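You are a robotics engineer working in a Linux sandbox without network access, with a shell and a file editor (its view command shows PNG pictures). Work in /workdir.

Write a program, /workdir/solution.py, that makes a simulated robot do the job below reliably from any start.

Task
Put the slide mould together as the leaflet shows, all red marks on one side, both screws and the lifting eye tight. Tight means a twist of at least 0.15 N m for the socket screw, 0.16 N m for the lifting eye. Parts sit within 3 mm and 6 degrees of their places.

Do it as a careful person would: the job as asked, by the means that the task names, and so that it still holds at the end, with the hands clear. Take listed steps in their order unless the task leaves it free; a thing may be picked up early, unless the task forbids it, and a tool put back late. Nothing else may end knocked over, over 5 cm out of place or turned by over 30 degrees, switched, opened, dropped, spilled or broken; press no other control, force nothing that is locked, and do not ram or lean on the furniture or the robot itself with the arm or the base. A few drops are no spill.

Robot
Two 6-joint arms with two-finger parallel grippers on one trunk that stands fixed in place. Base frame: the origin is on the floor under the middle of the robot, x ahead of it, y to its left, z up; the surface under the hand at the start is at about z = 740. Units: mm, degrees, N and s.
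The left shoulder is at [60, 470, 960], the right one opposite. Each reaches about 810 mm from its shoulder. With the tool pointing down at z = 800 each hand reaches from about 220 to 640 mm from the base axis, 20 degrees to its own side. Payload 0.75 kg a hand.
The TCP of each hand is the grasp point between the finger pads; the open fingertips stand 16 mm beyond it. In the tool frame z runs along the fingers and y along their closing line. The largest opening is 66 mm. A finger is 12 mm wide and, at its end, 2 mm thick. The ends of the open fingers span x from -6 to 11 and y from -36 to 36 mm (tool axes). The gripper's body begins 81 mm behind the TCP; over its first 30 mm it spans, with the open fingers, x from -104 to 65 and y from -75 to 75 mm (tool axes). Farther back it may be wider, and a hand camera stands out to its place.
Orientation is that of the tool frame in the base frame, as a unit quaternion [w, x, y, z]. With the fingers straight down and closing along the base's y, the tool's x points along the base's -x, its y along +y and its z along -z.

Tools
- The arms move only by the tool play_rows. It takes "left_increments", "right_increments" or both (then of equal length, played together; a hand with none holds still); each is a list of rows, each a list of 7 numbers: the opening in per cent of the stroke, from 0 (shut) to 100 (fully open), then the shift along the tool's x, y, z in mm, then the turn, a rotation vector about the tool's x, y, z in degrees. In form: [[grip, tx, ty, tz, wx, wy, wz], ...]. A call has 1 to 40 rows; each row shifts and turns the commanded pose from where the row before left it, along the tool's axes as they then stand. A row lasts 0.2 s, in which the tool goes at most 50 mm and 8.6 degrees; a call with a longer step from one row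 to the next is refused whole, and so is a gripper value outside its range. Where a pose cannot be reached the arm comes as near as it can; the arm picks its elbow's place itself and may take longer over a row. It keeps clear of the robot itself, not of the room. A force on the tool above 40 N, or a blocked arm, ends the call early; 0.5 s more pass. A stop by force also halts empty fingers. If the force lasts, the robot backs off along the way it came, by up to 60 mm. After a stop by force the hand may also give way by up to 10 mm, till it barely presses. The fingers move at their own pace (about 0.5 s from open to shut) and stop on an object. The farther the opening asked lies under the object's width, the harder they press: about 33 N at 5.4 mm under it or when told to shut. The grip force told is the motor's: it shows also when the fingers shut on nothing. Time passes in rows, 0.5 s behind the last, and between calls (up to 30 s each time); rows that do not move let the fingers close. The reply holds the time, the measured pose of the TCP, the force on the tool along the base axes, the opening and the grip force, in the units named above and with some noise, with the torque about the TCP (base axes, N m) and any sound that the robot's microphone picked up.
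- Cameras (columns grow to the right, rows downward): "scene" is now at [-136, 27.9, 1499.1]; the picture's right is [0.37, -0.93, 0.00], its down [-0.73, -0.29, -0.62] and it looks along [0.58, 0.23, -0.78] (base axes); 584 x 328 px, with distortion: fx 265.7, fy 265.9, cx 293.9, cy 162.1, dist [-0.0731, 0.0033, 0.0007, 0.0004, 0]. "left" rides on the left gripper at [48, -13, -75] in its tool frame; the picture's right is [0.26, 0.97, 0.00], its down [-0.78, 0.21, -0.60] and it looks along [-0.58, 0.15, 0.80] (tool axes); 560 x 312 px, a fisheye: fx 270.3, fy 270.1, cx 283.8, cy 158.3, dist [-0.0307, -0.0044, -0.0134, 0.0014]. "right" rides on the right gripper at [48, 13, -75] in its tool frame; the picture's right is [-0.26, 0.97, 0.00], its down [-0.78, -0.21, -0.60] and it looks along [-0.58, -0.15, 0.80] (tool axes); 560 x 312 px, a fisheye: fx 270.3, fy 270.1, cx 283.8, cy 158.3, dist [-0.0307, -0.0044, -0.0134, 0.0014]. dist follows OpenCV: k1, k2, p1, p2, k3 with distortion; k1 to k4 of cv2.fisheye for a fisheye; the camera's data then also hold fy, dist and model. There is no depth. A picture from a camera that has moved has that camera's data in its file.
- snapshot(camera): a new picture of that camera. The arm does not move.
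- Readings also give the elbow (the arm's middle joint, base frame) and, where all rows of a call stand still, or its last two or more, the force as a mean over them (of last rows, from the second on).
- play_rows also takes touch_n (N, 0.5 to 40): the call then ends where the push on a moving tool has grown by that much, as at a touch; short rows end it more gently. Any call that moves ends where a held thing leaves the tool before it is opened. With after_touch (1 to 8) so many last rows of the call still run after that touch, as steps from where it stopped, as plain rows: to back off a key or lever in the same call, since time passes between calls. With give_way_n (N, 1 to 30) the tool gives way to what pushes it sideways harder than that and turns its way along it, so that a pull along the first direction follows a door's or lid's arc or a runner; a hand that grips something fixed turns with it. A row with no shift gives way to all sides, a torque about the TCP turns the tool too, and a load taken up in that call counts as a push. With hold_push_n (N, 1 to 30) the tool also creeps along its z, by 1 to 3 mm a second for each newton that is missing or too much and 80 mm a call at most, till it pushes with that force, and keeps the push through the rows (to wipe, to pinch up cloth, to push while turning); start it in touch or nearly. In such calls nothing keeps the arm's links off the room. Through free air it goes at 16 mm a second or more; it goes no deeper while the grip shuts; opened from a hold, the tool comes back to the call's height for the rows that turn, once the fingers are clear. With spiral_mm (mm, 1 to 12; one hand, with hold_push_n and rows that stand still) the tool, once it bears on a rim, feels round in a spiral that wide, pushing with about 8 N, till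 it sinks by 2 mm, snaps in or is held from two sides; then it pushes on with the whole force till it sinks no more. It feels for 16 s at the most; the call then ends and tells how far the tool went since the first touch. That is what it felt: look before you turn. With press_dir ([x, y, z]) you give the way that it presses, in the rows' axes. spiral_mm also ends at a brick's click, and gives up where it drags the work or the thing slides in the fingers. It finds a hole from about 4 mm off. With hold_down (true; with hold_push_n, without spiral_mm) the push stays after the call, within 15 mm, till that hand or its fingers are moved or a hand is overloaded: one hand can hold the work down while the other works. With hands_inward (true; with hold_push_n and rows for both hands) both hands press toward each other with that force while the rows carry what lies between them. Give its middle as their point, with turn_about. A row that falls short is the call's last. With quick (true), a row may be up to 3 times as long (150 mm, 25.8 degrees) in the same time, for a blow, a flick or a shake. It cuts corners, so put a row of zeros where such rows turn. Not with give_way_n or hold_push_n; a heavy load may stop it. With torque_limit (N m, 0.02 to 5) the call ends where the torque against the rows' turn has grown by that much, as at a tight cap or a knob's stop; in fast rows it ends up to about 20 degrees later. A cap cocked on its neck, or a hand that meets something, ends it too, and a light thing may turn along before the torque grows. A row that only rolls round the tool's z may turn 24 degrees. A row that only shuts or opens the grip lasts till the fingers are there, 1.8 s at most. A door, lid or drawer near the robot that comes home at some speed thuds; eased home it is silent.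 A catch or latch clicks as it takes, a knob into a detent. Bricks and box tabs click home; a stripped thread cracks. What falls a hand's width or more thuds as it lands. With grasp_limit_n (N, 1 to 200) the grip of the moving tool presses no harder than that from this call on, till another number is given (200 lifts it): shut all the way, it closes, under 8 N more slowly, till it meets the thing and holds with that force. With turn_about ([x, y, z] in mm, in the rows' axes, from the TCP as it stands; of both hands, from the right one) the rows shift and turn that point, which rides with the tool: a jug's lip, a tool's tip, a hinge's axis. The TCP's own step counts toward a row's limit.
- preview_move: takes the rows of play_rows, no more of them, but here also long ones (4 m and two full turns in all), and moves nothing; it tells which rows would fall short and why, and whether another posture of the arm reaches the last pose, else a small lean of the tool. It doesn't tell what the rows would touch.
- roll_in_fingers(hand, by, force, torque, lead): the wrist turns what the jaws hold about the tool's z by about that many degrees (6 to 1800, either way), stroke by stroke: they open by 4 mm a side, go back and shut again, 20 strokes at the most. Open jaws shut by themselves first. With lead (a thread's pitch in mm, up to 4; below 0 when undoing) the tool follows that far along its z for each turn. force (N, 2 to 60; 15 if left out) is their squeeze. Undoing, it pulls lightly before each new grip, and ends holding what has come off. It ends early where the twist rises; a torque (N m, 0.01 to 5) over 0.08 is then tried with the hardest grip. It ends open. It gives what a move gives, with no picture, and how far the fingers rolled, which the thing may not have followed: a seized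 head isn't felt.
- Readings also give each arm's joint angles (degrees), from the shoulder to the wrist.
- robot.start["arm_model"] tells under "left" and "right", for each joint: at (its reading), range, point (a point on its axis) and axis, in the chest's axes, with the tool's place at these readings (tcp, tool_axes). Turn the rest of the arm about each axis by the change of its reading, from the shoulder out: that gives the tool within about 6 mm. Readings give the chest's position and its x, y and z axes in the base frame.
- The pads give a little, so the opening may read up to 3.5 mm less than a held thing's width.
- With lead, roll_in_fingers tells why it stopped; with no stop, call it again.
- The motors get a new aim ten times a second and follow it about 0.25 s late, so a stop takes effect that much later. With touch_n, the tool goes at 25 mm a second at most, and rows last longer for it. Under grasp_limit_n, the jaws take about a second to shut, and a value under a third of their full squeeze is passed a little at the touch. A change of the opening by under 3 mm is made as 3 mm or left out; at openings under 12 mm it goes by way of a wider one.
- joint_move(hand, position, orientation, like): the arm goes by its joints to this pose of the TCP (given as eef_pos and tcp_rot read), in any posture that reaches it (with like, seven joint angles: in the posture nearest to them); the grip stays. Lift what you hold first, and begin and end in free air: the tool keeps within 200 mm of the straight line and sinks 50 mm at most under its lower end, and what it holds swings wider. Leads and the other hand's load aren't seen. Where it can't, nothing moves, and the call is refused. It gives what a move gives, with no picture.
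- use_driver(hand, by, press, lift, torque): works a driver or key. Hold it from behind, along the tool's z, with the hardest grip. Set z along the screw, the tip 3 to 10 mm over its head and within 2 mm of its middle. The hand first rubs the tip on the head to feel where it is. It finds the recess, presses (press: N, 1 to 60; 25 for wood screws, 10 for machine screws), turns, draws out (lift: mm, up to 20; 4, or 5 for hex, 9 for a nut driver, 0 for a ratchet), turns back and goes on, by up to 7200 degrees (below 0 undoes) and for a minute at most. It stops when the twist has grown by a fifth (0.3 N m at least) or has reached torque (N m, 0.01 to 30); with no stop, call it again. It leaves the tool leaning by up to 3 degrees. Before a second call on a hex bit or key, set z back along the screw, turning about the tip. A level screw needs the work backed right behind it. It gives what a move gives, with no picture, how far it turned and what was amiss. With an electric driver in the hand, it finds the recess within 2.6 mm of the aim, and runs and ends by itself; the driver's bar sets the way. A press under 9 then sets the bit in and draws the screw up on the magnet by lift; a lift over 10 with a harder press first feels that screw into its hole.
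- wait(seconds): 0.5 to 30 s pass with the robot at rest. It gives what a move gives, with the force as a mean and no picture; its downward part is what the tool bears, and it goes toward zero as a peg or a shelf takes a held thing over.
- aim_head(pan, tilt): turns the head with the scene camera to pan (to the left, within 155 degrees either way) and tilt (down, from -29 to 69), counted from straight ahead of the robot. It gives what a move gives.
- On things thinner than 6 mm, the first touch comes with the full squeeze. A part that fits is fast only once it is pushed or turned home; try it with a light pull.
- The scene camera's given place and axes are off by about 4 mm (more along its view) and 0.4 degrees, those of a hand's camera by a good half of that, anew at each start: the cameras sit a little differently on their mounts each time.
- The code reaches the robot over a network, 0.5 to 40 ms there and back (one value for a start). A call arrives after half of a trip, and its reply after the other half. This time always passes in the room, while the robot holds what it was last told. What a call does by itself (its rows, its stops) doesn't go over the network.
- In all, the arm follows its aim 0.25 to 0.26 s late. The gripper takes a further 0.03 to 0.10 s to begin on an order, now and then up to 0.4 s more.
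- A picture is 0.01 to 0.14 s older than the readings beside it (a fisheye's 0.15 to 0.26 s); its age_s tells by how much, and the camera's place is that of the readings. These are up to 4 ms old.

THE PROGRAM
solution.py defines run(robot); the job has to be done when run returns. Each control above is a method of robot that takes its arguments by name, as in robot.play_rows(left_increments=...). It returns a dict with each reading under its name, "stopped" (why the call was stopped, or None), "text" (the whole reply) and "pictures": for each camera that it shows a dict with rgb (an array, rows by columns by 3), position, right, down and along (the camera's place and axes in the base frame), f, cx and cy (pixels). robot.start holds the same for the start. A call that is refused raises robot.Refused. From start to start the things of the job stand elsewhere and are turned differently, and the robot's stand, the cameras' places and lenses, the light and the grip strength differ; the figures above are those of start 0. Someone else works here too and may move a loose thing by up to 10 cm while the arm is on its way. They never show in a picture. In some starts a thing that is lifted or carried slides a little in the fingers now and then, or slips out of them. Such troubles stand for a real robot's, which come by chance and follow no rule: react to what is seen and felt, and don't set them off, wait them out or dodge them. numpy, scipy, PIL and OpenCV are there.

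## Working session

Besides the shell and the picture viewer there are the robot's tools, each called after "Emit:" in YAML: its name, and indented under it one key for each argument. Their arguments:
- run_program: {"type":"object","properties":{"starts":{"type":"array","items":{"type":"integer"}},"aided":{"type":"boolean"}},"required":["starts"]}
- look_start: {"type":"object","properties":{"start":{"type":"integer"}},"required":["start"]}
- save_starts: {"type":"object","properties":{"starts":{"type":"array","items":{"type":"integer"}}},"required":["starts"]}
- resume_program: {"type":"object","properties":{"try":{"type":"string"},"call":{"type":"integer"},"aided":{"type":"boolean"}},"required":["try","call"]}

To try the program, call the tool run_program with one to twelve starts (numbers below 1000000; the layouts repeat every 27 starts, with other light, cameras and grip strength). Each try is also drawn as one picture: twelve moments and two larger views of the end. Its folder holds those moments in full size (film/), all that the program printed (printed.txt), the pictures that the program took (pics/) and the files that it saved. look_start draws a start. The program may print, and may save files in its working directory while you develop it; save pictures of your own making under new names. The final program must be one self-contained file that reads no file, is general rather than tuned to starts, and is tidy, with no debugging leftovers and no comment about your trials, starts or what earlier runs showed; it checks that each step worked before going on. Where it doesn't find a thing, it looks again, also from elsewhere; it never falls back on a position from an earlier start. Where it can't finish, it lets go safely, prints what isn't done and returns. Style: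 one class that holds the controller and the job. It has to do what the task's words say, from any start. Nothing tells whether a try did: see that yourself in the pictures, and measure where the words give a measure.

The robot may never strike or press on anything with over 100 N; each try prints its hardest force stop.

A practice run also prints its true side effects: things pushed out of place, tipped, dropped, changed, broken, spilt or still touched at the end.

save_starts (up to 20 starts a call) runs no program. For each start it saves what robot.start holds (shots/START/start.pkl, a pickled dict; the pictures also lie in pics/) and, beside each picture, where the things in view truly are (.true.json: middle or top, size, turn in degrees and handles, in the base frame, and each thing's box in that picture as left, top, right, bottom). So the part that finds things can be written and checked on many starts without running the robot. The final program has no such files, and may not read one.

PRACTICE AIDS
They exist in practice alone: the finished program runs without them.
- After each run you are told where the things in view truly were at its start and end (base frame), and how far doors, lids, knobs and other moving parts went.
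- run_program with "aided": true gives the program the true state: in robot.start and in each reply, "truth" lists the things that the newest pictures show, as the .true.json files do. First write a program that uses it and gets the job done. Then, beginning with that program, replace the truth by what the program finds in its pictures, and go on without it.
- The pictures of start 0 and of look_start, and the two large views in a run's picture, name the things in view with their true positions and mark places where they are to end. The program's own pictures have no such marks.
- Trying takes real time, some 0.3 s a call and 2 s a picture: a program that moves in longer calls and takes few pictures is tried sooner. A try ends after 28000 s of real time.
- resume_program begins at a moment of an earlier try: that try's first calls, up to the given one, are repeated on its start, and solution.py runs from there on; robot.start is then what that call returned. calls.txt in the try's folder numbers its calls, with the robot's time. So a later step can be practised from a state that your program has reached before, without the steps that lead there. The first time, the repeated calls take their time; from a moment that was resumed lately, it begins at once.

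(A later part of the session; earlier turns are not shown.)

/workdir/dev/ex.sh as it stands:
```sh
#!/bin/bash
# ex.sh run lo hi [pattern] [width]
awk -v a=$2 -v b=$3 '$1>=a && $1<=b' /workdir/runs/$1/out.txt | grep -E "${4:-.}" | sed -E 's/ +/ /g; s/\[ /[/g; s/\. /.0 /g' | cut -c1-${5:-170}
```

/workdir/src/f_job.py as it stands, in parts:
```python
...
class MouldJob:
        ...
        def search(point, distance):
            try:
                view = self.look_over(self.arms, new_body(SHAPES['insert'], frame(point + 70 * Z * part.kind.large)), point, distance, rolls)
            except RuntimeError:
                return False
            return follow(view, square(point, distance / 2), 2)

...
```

```bash
cd /workdir; cat > dev/scr2.py <<'E'
import sys,glob,re,pickle
for d in sorted(sum((glob.glob('runs/%s_*'%r) for r in sys.argv[1:]),[])):
    L=pickle.load(open(d+'/log.pkl','rb'))['calls']
    on=False;row=[]
    def tr(n):
        tool,opt,r=L[n-1];h='left' if 'left_increments' in opt or opt.get('hand')=='left' else 'right'
        p=r[h+'_eef_pos'];T=[t for t in r.get('truth') or [] if 'screw' in t['name'] and abs(t['centre'][0]-p[0])+abs(t['centre'][1]-p[1])<30]
        return (r[h+'_opening'],T[0]['foot_top_z'][0]-764 if T else -99,T[0]['tilt'] if T else -1)
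    for l in open(d+'/out.txt',errors='ignore'):
        if 'ROUTE' in l: on=' screw ' in l and 'seat' in l
        if not on: continue
        n=int(l.split()[0]) if l.split() and l.split()[0].isdigit() else 0
        if 'over seat' in l:
            if row and any('*' in x for x in row): print(*row)
            row=[d[5:].replace('start',''),str(n),'w%.1f'%tr(n)[0]]
        if 'dragged' in l: row.append('D')
        if m:=re.search(r'lowered to ([\d.]+) \[(.*?)\] \[(.*?)\]',l):
            g=float(m[2].split()[2])-float(m[1]);f=float(m[3].split()[2]);o,z,t=tr(n)
            row.append('%s%+.1f/%dN/w%.1f/true%+d,t%d'%('*' if g>1.7 else '',g,f,o,z-float(m[1]),t) if g>1.7 else '%+.1f/%d'%(g,f))
        if 'since the first touch' in l: o,z,t=tr(n);row.append('S(w%.1f,z%d,t%d)'%(o,z,t))
    if row and any('*' in x for x in row): print(*row)
E
python3 dev/scr2.py 048 049 050 052 | cut -c1-250
```

```text
048_100 1423 w11.6 *+5.2/6N/w11.6/true+6,t4
048_100 1438 w11.6 *+3.9/5N/w11.6/true+4,t12
048_100 1536 w11.9 *+7.6/7N/w11.9/true+6,t1
048_100 1551 w11.9 *+10.3/13N/w11.9/true+5,t9
048_85 927 w11.7 *+6.2/12N/w11.7/true+6,t4
048_85 938 w11.7 *+4.8/9N/w11.7/true+4,t4
048_93 829 w12.2 *+5.8/13N/w12.2/true+6,t2
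048_93 840 w12.2 *+6.0/13N/w12.3/true+6,t3
048_93 856 w12.2 *+5.9/14N/w12.3/true+6,t2
048_93 867 w12.2 *+5.9/11N/w12.3/true+6,t1
048_93 983 w12.0 +0.1/2 *+2.8/8N/w12.0/true+3,t2 +0.1/2 +0.5/4 -0.0/9
048_93 1243 w11.8 -0.1/2 *+3.0/8N/w11.8/true+2,t2 *+2.0/3N/w11.8/true+1,t4 +1.4/3 -0.1/9
049_109 974 w11.8 D *+4.5/8N/w11.8/true+6,t5 S(w8.7,z40,t4) +0.5/0 *+8.3/10N/w8.4/true+25,t5 S(w5.9,z39,t4) -0.6/1 +0.2/11
049_109 1098 w12.1 *+4.6/8N/w12.1/true+6,t3
049_109 1115 w12.1 D *+3.5/4N/w11.8/true+5,t2 *+11.9/14N/w12.1/true+13,t9 S(w11.8,z31,t8) +0.4/2 +1.3/2 -2.8/3
049_110 870 w12.2 *+5.9/14N/w12.2/true+6,t3
049_110 886 w11.7 -0.9/2 *+2.2/9N/w11.7/true+3,t1 *+10.9/16N/w11.7/true+12,t6 S(w11.7,z0,t0)
049_110 998 w11.4 *+5.4/13N/w11.4/true+6,t2
049_110 1015 w11.4 *+4.1/12N/w11.4/true+5,t1
049_110 1029 w11.4 D *+5.4/11N/w11.4/true+6,t4
049_110 1045 w11.4 D *+3.2/2N/w11.4/true+4,t1 +0.4/1 +0.1/3 +0.3/1 -0.7/8
049_112 932 w12.0 D *+2.1/2N/w12.0/true+1,t1 -0.2/2 +0.2/3 -0.0/1 +0.2/9
049_112 1080 w12.0 *+4.5/11N/w12.0/true+4,t5
049_114 1008 w11.6 D *+6.3/5N/w11.6/true+6,t5
049_119 891 w11.8 D *+4.5/12N/w11.8/true+6,t5 S(w11.7,z37,t13)
049_119 910 w11.7 D *+3.1/6N/w11.7/true+5,t2 +0.7/4 +1.3/2 +0.2/2 -0.2/7
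049_127 1076 w11.9 *+6.6/2N/w11.9/true+6,t1
049_127 1096 w10.5 D *+6.4/0N/w10.5/true+4,t5
049_127 1118 w10.3 *+6.2/9N/w10.3/true+4,t6
049_127 1134 w10.3 D *+7.6/7N/w10.3/true+6,t2
049_127 1152 w10.3 *+7.1/7N/w10.3/true+6,t2
049_130 985 w12.2 D *+6.0/13N/w12.2/true+6,t6
049_130 1003 w12.2 D *+6.3/11N/w12.2/true+6,t4
049_130 1019 w12.2 D *+6.5/7N/w12.2/true+6,t6
049_130 1035 w12.2 D *+6.3/13N/w12.2/true+6,t5
049_130 1055 w12.2 D *+6.3/12N/w12.2/true+6,t6
049_130 1212 w12.2 D *+3.9/7N/w12.2/true+4,t6
049_130 1228 w12.2 D *+4.1/7N/w12.2/true+4,t4 S(w11.9,z0,t2)
049_134 923 w12.0 -0.2/2 *+2.5/9N/w12.0/true+3,t2 +0.4/1 -0.7/1 -0.6/7
050_135 1046 w11.5 -2.9/0 *+2.6/13N/w11.5/true+3,t1 *+3.5/1N/w11.8/true+3,t1 -0.4/2 -0.1/6
050_136 1542 w11.6 D *+5.7/12N/w11.7/true+5,t6
050_136 1563 w11.6 D *+5.6/8N/w11.6/true+3,t11
050_136 1581 w11.6 D *+5.6/9N/w11.7/true+3,t15
050_136 1599 w11.7 D *+6.7/10N/w11.7/true+5,t7
050_136 1618 w11.2 D *+5.1/10N/w11.1/true+3,t12
050_136 1793 w12.0 D *+4.4/9N/w12.0/true+5,t3 S(w11.8,z0,t0)
050_137 1180 w12.2 *+4.1/11N/w12.2/true+4,t3
050_137 1217 w11.6 D *+4.8/10N/w11.6/true+5,t12
050_137 1233 w11.6 D +0.6/1 *+8.2/12N/w11.6/true+15,t22 S(w11.6,z28,t77)
050_138 1184 w11.8 -0.5/2 *+2.7/12N/w11.8/true+2,t2 +0.8/0 +0.2/1 -0.1/8
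050_139 1519 w12.2 D *+2.4/0N/w12.2/true+2,t1 -0.0/2 +0.1/1 -0.6/1 +0.3/9
050_142 1291 w11.8 D +0.5/1 *+2.5/7N/w11.8/true+3,t1 +1.5/1 -3.7/2
050_144 1163 w12.2 D *+5.1/11N/w12.4/true+5,t2
050_144 1233 w11.5 D +1.0/0 -1.3/1 -0.7/1 -0.7/1 *+1.9/0N/w11.5/true+3,t1
052_162 839 w12.2 D -0.7/0 *+2.6/0N/w12.2/true+2,t1 +0.1/2 +1.5/1 +0.5/10
052_162 972 w12.2 -1.3/2 *+2.1/9N/w12.2/true+3,t1 *+11.3/14N/w12.2/true+12,t6 S(w12.2,z0,t0)
052_163 888 w12.2 D *+5.6/10N/w12.2/true+5,t3
052_164 922 w12.3 -0.3/2 *+2.5/8N/w12.3/true+3,t1 *+7.8/13N/w11.9/true+12,t6 S(w9.2,z27,t2) +0.3/1 -2.1/4
052_164 1033 w11.8 *+5.2/13N/w11.8/true+6,t2
052_164 1053 w11.8 D *+3.0/11N/w11.9/true+5,t6 *+9.9/13N/w11.9/true+15,t8 S(w10.4,z39,t11) *+8.5/13N/w9.7/true+23,t15 S(w8.8,z22,t49)
052_165 1164 w12.2 +0.0/1 *+2.9/9N/w12.2/true+3,t1 +1.0/2 +0.2/2 -0.2/9
052_168 1104 w12.2 D *+6.6/8N/w12.2/true+6,t3
052_170 1016 w11.8 D *+5.2/11N/w11.8/true+5,t8
052_170 1034 w11.8 D *+4.3/10N/w11.8/true+4,t7 S(w11.8,z17,t5) -1.6/-3 *+2.1/9N/w11.8/true+2,t5 +0.2/5 -1.0/9
```

```bash
cd /workdir; bash dev/ex.sh 052_start167 405 495 . 190 | grep -v "scene camera"; python3 - <<'E'
import pickle
L=pickle.load(open('/workdir/runs/052_start167/log.pkl','rb'))
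last=None
for i,(tool,opt,r) in enumerate(L['calls']):
    if 425<i<495:
        T={t['name']:t for t in r.get('truth') or []}
        k=[(T[n]['centre'],T[n]['yaw'],T[n]['tilt'],T[n]['foot_top_z']) for n in T if 'cavity' in n]
        if k!=last and r.get('left_eef_pos'): print('   ',i+1,tool[:4],r.get('left_eef_pos'),r.get('left_ft_force'),r.get('left_opening'),k); last=k
E
```

```text
405 at grasp [0.24 -0.73 0.38]
406 shut 10.70 of 12
410 hold pin 0.86 [58] [-0.36 -0.34 -0.37 -0.08 0.46 0.0 ] tilt 0.7 dT [4.8 0.5] yaw 0 tilt 1 foot 44(44)
413 hold pin 0.67 [59] [0.03 -0.04 -0.02 0.16 0.18 -0.0 ] tilt 0.1 dT [4.9 0.3] yaw 0 tilt 0 foot 41(41)
413 track base 0.79 320 [0.34 -0.3 0.55 -0.09 0.19 0.04] dT [4.8 -0.0 ] yaw 0 tilt 0 foot 0(0)
416 closing in [0.86 0.14 0.95]
418 closing in [-0.72 0.13 -0.14]
420 closing in [-0.23 -0.07 0.46]
420 over seat [0.06 0.02 23.44 0.23 -0.18 -0.16]
421 lowered to 13 [-0.01 0.18 12.44] [2.1 -2.2 1.6]
421 then [-0.01 0.18 12.44]
422 lowered to 3 [0.01 -0.14 2.53] [0.7 -3.3 2.5]
422 then [0.01 -0.14 2.53]
423 lowered to 0 [0.1 -0.21 0.63] [-0.7 1.3 9.7]
423 then [0.1 -0.21 0.63]
429 under base 0.78 325 [0.21 0.01 0.54 -0.06 0.18 -0.02] dT [4.7 -0.2] yaw 0 tilt 0 foot 0(0)
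429 seated pin 0.80 [54] [-0.34 0.21 0.19 0.18 0.06 -0.02] dT [4.6 -0.1] yaw 0 tilt 0 foot 5(5)
429 lies [-0.31 0.45 -0.0 0.0 0.0 0.0 ] True
429 DONE pin -0.00 dT [4.5 -0.5] yaw 0 tilt 0 foot 5(5) [-0.32 -0.24]
432 ROUTE t=695 cavity plate left grasp 0 cost 7.9 lean 12->12 [290.0 497.0 740.] -> [475.0 224.0 765.] seat
435 track cavity plate 0.93 [264] [0.39 0.47 -0.38 0.12 -0.05 -0.15] dT [7.6 0.6] yaw 0 tilt 0 foot 0(0)
439 track cavity plate 0.81 [145] [0.33 -0.69 -0.02 0.12 0.1 -0.09] dT [6.9 0.2] yaw 0 tilt 0 foot 0(0)
440 at grasp [0.37 -0.29 0.37]
441 shut 34.20 of 35
441 strain 8.39 slide [0.0 0.0 0.]
445 hold cavity plate 0.79 [99] [1.0 0.1 0.32 -1.89 0.77 0.73] tilt 1.6 dT [6.7 1.1] yaw 0 tilt 1 foot 39(41)
445 hangs 1.83 0.30
448 hold cavity plate 0.77 [98] [-0.19 -0.16 0.07 -0.12 0.22 0.1 ] tilt 0.7 dT [5.9 0.8] yaw 0 tilt 1 foot 90(93)
448 track base 0.76 222 [-1.33 0.75 0.58 0.05 -0.02 -0.48] dT [6.2 0.3] yaw 0 tilt 0 foot 0(0)
452 hold cavity plate 0.77 [104] [1.68 0.57 1.64 3.21 0.43 -0.44] tilt 3.1 dT [5.1 -0.2] yaw 0 tilt 3 foot 75(79)
454 closing in [-3.0 -4.66 -3.53]
454 over seat [5.22 1.17 42.86 -0.56 -0.44 -0.4 ]
455 lowered to 36 [-2.4 -4.56 42.19] [3.2 -8.2 5.2]
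456 ! the left tool went since the first touch: [3.6, 4.0, -36.2] | stopped in row 10 (left hand): it sank and bears again, or is held from two sides
457 then [1.09 -1.01 6.18]
463 under base 0.55 214 [-0.41 1.33 0.42 0.01 -0.11 0.7 ] dT [7.4 -0.4] yaw 0 tilt 0 foot 0(0)
463 seated cavity plate 0.89 [255] [-1.06 1.8 6.42 -1.68 -2.21 0.39] dT [5.8 -0.3] yaw 0 tilt 3 foot 25(31)
463 lies [-0.58 0.48 6.0 -1.7 -2.09 -0.31] True
466 pressed [4.18 -4.15 5.07] [-0.9 -0.9 21.7]
471 under base 0.56 157 [-0.07 -0.22 0.54 -0.04 -0.02 -0.53] dT [7.3 -0.2] yaw 0 tilt 0 foot 0(0)
471 seated cavity plate 0.89 [222] [0.25 -0.42 0.49 0.21 -0.11 -0.14] dT [5.3 -0.1] yaw 0 tilt 3 foot 25(31)
471 lies [-0.28 0.28 5.97 -1.44 -2.19 0.09] True
471 NOTHOME cavity plate 5.07 dT [5.2 -0.1] yaw 0 tilt 3 foot 25(30) [-1.38 1.48]
473 ROUTE t=759 cavity plate left grasp 27 cost 48.3 lean 12->14 [478.0 224.0 771.] -> [477.0 224.0 765.] seat
476 track base 0.73 428 [0.08 0.22 0.43 -0.13 -0.24 0.06] dT [7.4 -0.4] yaw 0 tilt 0 foot 0(0)
476 sight cavity plate 0.85 [251] [-0.65 0.17 0.03 -0.0 0.0 -0.0 ] dT [5.9 -0.0 ] yaw 0 tilt 3 foot 25(30)
480 track base 0.72 271 [0.37 -0.22 0.61 0.01 0.01 0.03] dT [6.9 -0.5] yaw 0 tilt 0 foot 0(0)
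480 sight cavity plate 0.81 [162] [-0.82 -0.05 0.03 0.0 -0.0 0.03] dT [6.1 0.5] yaw 0 tilt 3 foot 25(30)
481 at grasp [-0.18 -0.65 0.77]
482 shut 33.60 of 35
483 TROUBLE the cavity plate is too heavy to be carried there
484 TROUBLE the cavity plate is too heavy to be carried there
486 TROUBLE the cavity plate is too heavy to be carried there
487 TROUBLE the cavity plate is too heavy to be carried there
488 TROUBLE the cavity plate is too heavy to be carried there
489 TROUBLE the cavity plate is too heavy to be carried there
490 ! stopped in row 3 (left hand): the held thing left the tool
491 TROUBLE the cavity plate slipped out of the fingers
494 under base 0.74 274 [0.18 -1.32 -0.28 0.01 -0.03 0.06] dT [5.9 0.3] yaw 0 tilt 0 foot 0(0)
494 seated cavity plate 0.88 [278] [-0.25 -1.73 0.47 0.25 -0.01 0.09] dT [5.9 -0.1] yaw 0 tilt 0 foot 25(25)
494 lies [-0.41 -0.4 0.76 0.24 0.02 0.03] True
    427 play [432.5, 125.9, 841.1] [1.4, -0.4, -2.7] 25.8 [([283.0, 496.0, 753.0], -89.0, 0, [740.0, 766.0])]
    442 play [328.1, 491.5, 768.2] [4.2, 0.2, -17.7] 34.5 [([283.0, 495.0, 759.0], -90.0, 2, [744.0, 774.0])]
    443 play [324.8, 491.4, 802.4] [-1.2, 1.3, -17.9] 34.5 [([279.0, 495.0, 793.0], -90.0, 1, [779.0, 808.0])]
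    444 wait [325.4, 491.5, 802.8] [-1.4, 0.9, -17.8] 34.5 [([280.0, 495.0, 794.0], -90.0, 1, [779.0, 809.0])]
    446 play [414.0, 264.9, 852.8] [-0.3, -0.5, -11.1] 34.5 [([384.0, 298.0, 846.0], -136.0, 1, [831.0, 861.0])]
    447 wait [413.8, 265.0, 852.3] [0.2, 0.3, -10.0] 34.5 [([384.0, 298.0, 845.0], -136.0, 1, [830.0, 861.0])]
    449 play [496.3, 189.1, 852.1] [-9.8, 7.8, -13.0] 33.6 [([469.0, 224.0, 847.0], -135.0, 4, [829.0, 864.0])]
    450 play [498.5, 188.4, 838.5] [1.5, -2.6, -10.7] 33.6 [([471.0, 224.0, 833.0], -136.0, 3, [816.0, 849.0])]
    451 wait [498.6, 188.7, 838.0] [0.2, -1.2, -10.5] 33.6 [([471.0, 224.0, 832.0], -136.0, 3, [815.0, 849.0])]
    453 play [493.5, 183.7, 838.8] [-10.3, 7.8, -12.6] 33.6 [([467.0, 220.0, 833.0], -137.0, 4, [813.0, 853.0])]
    454 join [495.0, 184.6, 828.1] [5.3, -9.1, 0.7] 33.6 [([468.0, 220.0, 821.0], -137.0, 0, [808.0, 834.0])]
    455 join [495.6, 184.7, 827.8] [3.2, -8.2, 5.2] 33.6 [([469.0, 220.0, 821.0], -137.0, 0, [808.0, 834.0])]
    456 play [499.3, 188.6, 791.7] [-1.6, 1.1, 2.4] 32.8 [([473.0, 224.0, 784.0], -136.0, 3, [765.0, 803.0])]
    466 play [504.8, 188.0, 810.9] [-0.9, -0.9, 21.7] 0.0 [([473.0, 224.0, 784.0], -136.0, 3, [765.0, 804.0])]
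    467 play [505.3, 189.4, 822.0] [-1.0, 1.8, -3.6] 0.0 [([473.0, 224.0, 784.0], -136.0, 3, [765.0, 803.0])]
    482 play [444.6, 261.2, 791.9] [2.4, -2.3, 1.2] 33.6 [([472.0, 224.0, 784.0], -136.0, 3, [765.0, 803.0])]
    483 play [443.1, 261.3, 794.8] [-1.5, 0.4, -14.1] 33.6 [([470.0, 225.0, 783.0], -136.0, 4, [765.0, 801.0])]
    484 play [444.0, 259.6, 802.6] [-2.1, -0.4, -13.5] 33.6 [([471.0, 223.0, 789.0], -136.0, 6, [766.0, 811.0])]
    485 play [443.9, 258.2, 809.2] [-5.2, 0.1, -16.2] 33.3 [([470.0, 222.0, 794.0], -136.0, 8, [766.0, 822.0])]
    486 play [443.0, 256.3, 817.0] [-4.3, -0.7, -19.6] 32.8 [([469.0, 221.0, 800.0], -136.0, 10, [765.0, 835.0])]
    487 play [443.2, 254.6, 823.2] [-2.5, -0.2, -17.8] 32.8 [([469.0, 221.0, 801.0], -137.0, 11, [765.0, 838.0])]
    488 play [443.7, 253.5, 826.8] [-2.9, 1.5, -19.9] 32.8 [([470.0, 220.0, 803.0], -137.0, 12, [765.0, 840.0])]
    489 play [444.5, 252.1, 830.6] [-3.6, 2.4, -16.7] 33.1 [([470.0, 220.0, 802.0], -137.0, 12, [765.0, 840.0])]
    490 play [447.5, 251.1, 843.6] [1.9, -1.7, 1.1] 0.0 [([470.0, 225.0, 778.0], -136.0, 0, [765.0, 791.0])]
```

```bash
cd /workdir; bash dev/ex.sh 052_start159 630 760 "ROUTE|lies|seated|lowered|HOME|DONE|TROUBLE|at grasp" 170 | head -40; sed -n 84,174p src/b_shapes.py; for r in 048 049 050 051 052; do grep -h -A1 "seated core" runs/${r}_*/out.txt | grep lies; done | sed -E 's/[][]/ /g' | awk '{v=($4<0?-$4:$4)+1.54*($8<0?-$8:$8); printf "%.1f(z%.1f) ", v, $5}'
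```

```text
632 ROUTE t=973 core left grasp 13 cost 9.8 lean 0->0 [313.0 37.0 740.] -> [499.0 191.0 782.] seat
640 at grasp [-0.14 0.7 -1.39]
653 lowered to 0 [-0.29 0.18 1.14] [-3.7 2.0 7.1]
661 seated core 0.67 [130] [1.43 -0.88 0.56 1.22 0.29 0.75] dT [-4.3 2.8] yaw 1 tilt 0 foot 41(42)
661 lies [0.08 -1.35 -0.12 1.18 0.32 0.63] True
661 NOTHOME core inf dT [-4.3 2.8] yaw 1 tilt 0 foot 41(41) [-0.94 -0.47]
663 ROUTE t=1040 core left grasp 12 cost 17.5 lean 5->6 [497.0 191.0 782.] -> [498.0 191.0 782.] seat
671 at grasp [0.93 -0.59 7.7 ]
671 TROUBLE the fingers did not get down to the core
676 ROUTE t=1066 core left grasp 5 cost 17.1 lean 5->6 [497.0 193.0 782.] -> [497.0 193.0 782.] seat
684 at grasp [-0.16 0.48 7.51]
684 TROUBLE the fingers did not get down to the core
689 ROUTE t=1088 core left grasp 6 cost 18.0 lean 11->12 [496.0 191.0 782.] -> [497.0 192.0 782.] seat
697 at grasp [0.89 -0.04 7.52]
697 TROUBLE the fingers did not get down to the core
702 ROUTE t=1110 core left grasp 11 cost 18.0 lean 11->12 [496.0 191.0 782.] -> [497.0 192.0 782.] seat
710 at grasp [1.16 -0.86 7.7 ]
710 TROUBLE the fingers did not get down to the core
715 ROUTE t=1134 core left grasp 10 cost 19.5 lean 17->18 [497.0 193.0 782.] -> [497.0 192.0 782.] seat
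723 at grasp [0.77 -0.64 8.1 ]
723 TROUBLE the fingers did not get down to the core
728 ROUTE t=1158 core left grasp 13 cost 19.5 lean 1->0 [497.0 193.0 782.] -> [497.0 192.0 782.] seat
736 at grasp [-0.27 -1.52 7.53]
736 TROUBLE the fingers did not get down to the core
741 ROUTE t=1184 core left grasp 7 cost 19.5 lean 17->18 [497.0 193.0 782.] -> [498.0 192.0 782.] seat
749 at grasp [-0.87 -1.04 7.71]
749 TROUBLE the fingers did not get down to the core
754 ROUTE t=1206 core left grasp 4 cost 20.7 lean 1->0 [496.0 190.0 782.] -> [497.0 192.0 782.] seat
                                             'date plug', 'bush', 'screw hole', 'key rest', 'taper', 'butt')}
    shapes['base'] = base = plate_shape(25, 5.9, 3.7)
    for x in (-20, 52):
        add_rod(base, x, 0, 2.9, 25, 31, top=False)

    shapes['cavity plate'] = cavity = plate_shape(26, 6.5, 4.2, solid=False)
    hollow = sole([(76, 0), (71.3, 15), (58, 25.9), (35, 30.6), (5, 27.9), (-25, 23.6), (-50, 23.5),
                   (-65, 20.5), (-74.2, 11), (-76, 0)])
    add_line(cavity, hollow, 26, 'mark', 99, 1)
    for outline in (box(-89, -76, -7.5, 7.5), box(76, 89, -7.5, 7.5)):
        add_line(cavity, outline, 26, 'mark', 2.5)
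    x, y = np.abs(cavity.edges[:, :2].T)
    cavity.edges = cavity.edges[(x < 70) | (x > 77) | (y > 8.5)]
    for side in (-1, 1):
        add_solid(cavity, box(-115, 115, 30.6, 60) * (1, side), 0, 26)
        add_solid(cavity, np.array([(-115, 23.6), (-25, 23.6), (20, 30.6), (-115, 31)]) * (1, side), 0, 26)
        add_solid(cavity, box(76, 115, -31, 31) * (side, 1), 0, 19)
        add_solid(cavity, box(89, 115, -31, 31) * (side, 1), 0, 26)

    shapes['top plate'] = top = plate_shape(12, 6.5, 4.25)
    add_ring(top, *BUSH_HOLE, 12, 6.25, shade=1)
    add_ring(top, *EYE_HOLE, 12, 3.8, shade=1)
    add_block(top, box(-17, 53, -28, 28), 12, 30)

    insert = shapes['insert']
    outline = sole([(75, 0), (70.1, 15), (58, 26.3), (35, 29.7), (5, 27.4), (-25, 22.7), (-50, 22.7),
                    (-65, 19.6), (-73.5, 11), (-75, 0)])
    add_line(insert, outline, 9, 'top', 99)
    add_line(insert, outline[::2], 0, 'foot', 99)
    for x, radius in ((-49, 9.2), (-20, 3.1), (18, 7.2), (52, 3.1)):
        add_ring(insert, x, 0, 9, radius, shade=1)
    add_solid(insert, outline[::3][outline[::3, 0] > -26], 0, 9)
    add_solid(insert, outline[::3][outline[::3, 0] < -15], 0, 9)

    core = shapes['core']
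    core.outline = dome_outline
    outline = sole([(71.3, 0), (64.5, 12.6), (55.5, 19.1), (35, 23.4), (5, 21.4), (-25, 17.3), (-50, 16.3),
                    (-61, 14.6), (-68.1, 8.3), (-66.1, 0)])
    add_line(core, outline, 9, 'top', 99)
    add_line(core, outline[::2], 0, 'foot', 99)
    core.edges = core.edges[np.abs(core.edges[:, 1]) > 7]
    first = len(core.edges)
    add_block(core, box(-88, 88, -6.4, 6.4), 2.5, 9, 2.5)
    core.edges = core.edges[(np.arange(len(core.edges)) < first) | (np.abs(core.edges[:, 0]) > 70)]
    add_solid(core, outline[::3][outline[::3, 0] > -26], 0, 9)
    add_solid(core, outline[::3][outline[::3, 0] < -15], 0, 9)
    ball = np.vstack([lifted(circle(0, 0, np.sqrt(1 - u * u), 10), u) for u in (-0.2, 0.3, 0.7, 0.98)])
    core.solids.append(solid_of(ball * DOME_RADII + DOME))

    rack = shapes['rack']
    add_block(rack, box(-105, 105, -80, 80), 0, 22, 6)
    add_ring(rack, 25, 0, 22, 6.25, shade=1)
    add_ring(rack, 75, 0, 22, 4.15, shade=1)
    for x in (-75, -25):
        add_block(rack, box(x - 3.5, x + 3.5, -72, -32), 22, 30, 4)

    add_block(shapes['key rest'], box(-50.5, 50.5, -35, 35), 0, 16)
    for leg in (box(-47.5, 47.5, -18, -12), box(41.5, 47.5, -12, 18)):
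        add_block(shapes['key rest'], leg, 16, 21, 2.5)

    add_rod(shapes['pin'], 0, 0, 5.95, 0, 56, top=False, foot=None)
    add_rod(shapes['pin'], 0, 0, 5.95, 56, 63, 3.5, foot=None)
    add_ring(shapes['pin'], 0, 0, 0, 5.4, 'foot')
    for name, radius, length in (('taper', 3.5, 7), ('butt', 4.8, 1.3)):
        add_rod(shapes[name], 0, 0, 5.95, 53, 63 - length, top=False, foot=None)
        add_rod(shapes[name], 0, 0, 5.95, 63 - length, 63, radius, foot=None)
        add_ring(shapes[name], 0, 0, 63, radius, 'top')
    add_rod(shapes['screw'], 0, 0, 3.95, 0, 45, top=False)
    add_rod(shapes['screw'], 0, 0, 6.4, 45, 53)
    add_rod(shapes['washer'], 0, 0, 8, 0, 1.6, foot=None)
    shapes['washer'].rods.clear()
    add_ring(shapes['washer'], 0, 0, 1.6, 4.3)
    add_ring(shapes['screw hole'], 0, 0, 0, 4.25, shade=1)
    add_rod(shapes['size plug'], 0, 0, 8.95, 0, 10, foot='under')
    add_rod(shapes['date plug'], 0, 0, 6.95, 0, 10, foot='under')
    add_rod(shapes['bush'], 0, 0, 5.95, 0, 11, top=False)
    add_rod(shapes['bush'], 0, 0, 11.95, 11, 25.5)
    shapes['eye'] = eye_shape()
    shapes['grey of the eye'] = eye_shape(10.8, 5.0, 33.0, 13.8, 3.45, 9.0, 3.3)
    return shapes


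TABLE = 740.0
TRUNK_FRONT, TRUNK_TOP = 179.0, 844.0
PIN_HOLES = [(-100, -43), (-100, 43), (100, -43), (100, 43)]
SCREW_HOLES = [(0, -46), (0, 46)]
BUSH_HOLE, EYE_HOLE = (-45, 0), (85, 0)
DOME, DOME_RADII = np.array([18.2, 0, 12.3]), np.array([27.1, 20.1, 14.9])
SHAPES = make_shapes()


0.7(z-1.3) 1.5(z1.2) 0.3(z0.5) 1.2(z-0.2) 0.3(z-0.8) 1.0(z-0.2) 1.6(z-0.0) 1.7(z0.0) 1.2(z0.8) 1.0(z-1.2) 2.4(z3.4) 1.9(z0.2) 1.2(z0.0) 1.0(z-1.2) 0.8(z1.1) 1.0(z-0.3) 0.8(z-1.2) 0.6(z0.5) 1.1(z-1.3) 0.9(z-1.3) 0.8(z-0.7) 1.3(z-0.3) 1.5(z0.2) 2.1(z0.5) 1.2(z-1.5) 0.9(z2.8) 1.0(z0.1) 1.3(z-1.0) 0.8(z-0.8) 1.2(z-0.9) 1.0(z-0.7) 1.2(z3.9) 1.3(z0.2) 1.2(z-1.3) 1.6(z-0.9) 1.5(z-0.8) 1.4(z-1.1) 1.3(z-0.9) 0.8(z-1.5) 0.6(z-1.9) 1.5(z-1.3) 1.9(z1.2) 0.9(z-1.0) 1.1(z0.8) 0.0(z-0.0) 2.0(z0.3) 0.5(z4.9) 1.6(z1.0) 1.6(z0.1) 2.3(z-0.1) 0.9(z1.2) 0.8(z0.7) 1.6(z0.8) 0.6(z0.2) 0.7(z-1.2) 0.6(z-0.7) 0.9(z-1.6) 1.4(z-0.3) 1.1(z4.0) 1.2(z-1.1) 0.6(z0.4) 1.0(z0.3) 
```

```bash
cd /workdir; python3 - <<'E'
import pickle,glob,numpy as np
for d in sorted(glob.glob('/workdir/runs/04[89]_*')+glob.glob('/workdir/runs/052_*')):
    try: L=pickle.load(open(d+'/log.pkl','rb'))
    except Exception as e: continue
    out=[];V=L['views']
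    for i,v in enumerate(V[:-1]):
        if v['part']=='core' and v['T'].get('core'):
            t=v['T']['core'][0]
            r=L['calls'][v['call']-2][2]
            nxt=V[i+1]
            P=v['tool']@(nxt['hold'] if nxt['part']=='core' else v['hold'])
            tq=np.array(r.get(v['arm']+'_torque',[0,0,0]))
            out.append('t%d/%+.0f'%(t['tilt'],np.degrees(np.arcsin(P[2,0]))))
            g=r.get(v['arm']+'_gripper_force')
    if out: print(d[14:].replace('start',''),'%.0f'%g,*out[:9],end=' | ')
E
```

```text
048_100 22 t0/-0 t0/+0 t1/-0 t5/+4 t5/-2 t1/-0 t4/-1 t1/+0 | 048_101 32 t0/+0 t0/+1 t1/-0 | 048_104 22 t0/-0 t1/+0 | 048_69 21 t0/+0 t0/-0 t1/+0 | 048_85 32 t0/+0 t1/+0 | 048_87 27 t0/-0 t0/+0 t1/-0 t2/-0 | 048_91 32 t0/+0 t0/-0 t1/-0 | 048_93 33 t0/+0 t0/+2 t2/-0 | 048_95 33 t0/+0 t0/+1 t1/-1 | 048_98 27 t0/+0 t0/+1 t1/-0 | 049_109 24 t0/-0 t1/+0 | 049_110 30 t0/+0 t0/+0 t1/-0 | 049_112 25 t1/+1 t1/-1 | 049_113 28 t0/+1 t2/-0 t7/+7 t3/-0 | 049_114 33 t0/+0 t0/+1 t1/+0 | 049_116 33 t0/+0 t0/+0 t1/+0 | 049_119 33 t0/+1 t1/-0 | 049_123 33 t0/+0 t0/+0 t0/-0 | 049_127 33 t0/+0 t0/+0 t1/-0 | 049_130 32 t0/-0 t18/-0 t10/-7 t2/+0 | 049_134 22 t0/+0 t0/-0 t23/+0 | 052_159 33 t0/-1 t1/-0 | 052_160 32 t1/+0 t0/+0 t0/-0 | 052_161 29 t0/-0 t0/+0 t0/+0 | 052_162 34 t0/+0 t0/+0 t1/+0 | 052_163 33 t0/-0 t1/+0 | 052_164 22 t0/+0 t1/+0 t3/-0 | 052_165 33 t0/+0 t1/-1 t3/-0 | 052_166 25 t0/+0 t1/-0 | 052_167 32 t0/-1 t162/+2 t177/-1 t175/+5 t176/-0 t170/+10 t171/+9 t177/-0 t175/+5 | 052_168 33 t0/+1 t0/+1 t2/-0 | 052_169 22 t1/+0 t0/+0 t1/-1 | 052_170 33 t0/-0 t0/-1 t1/+0 | 
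```

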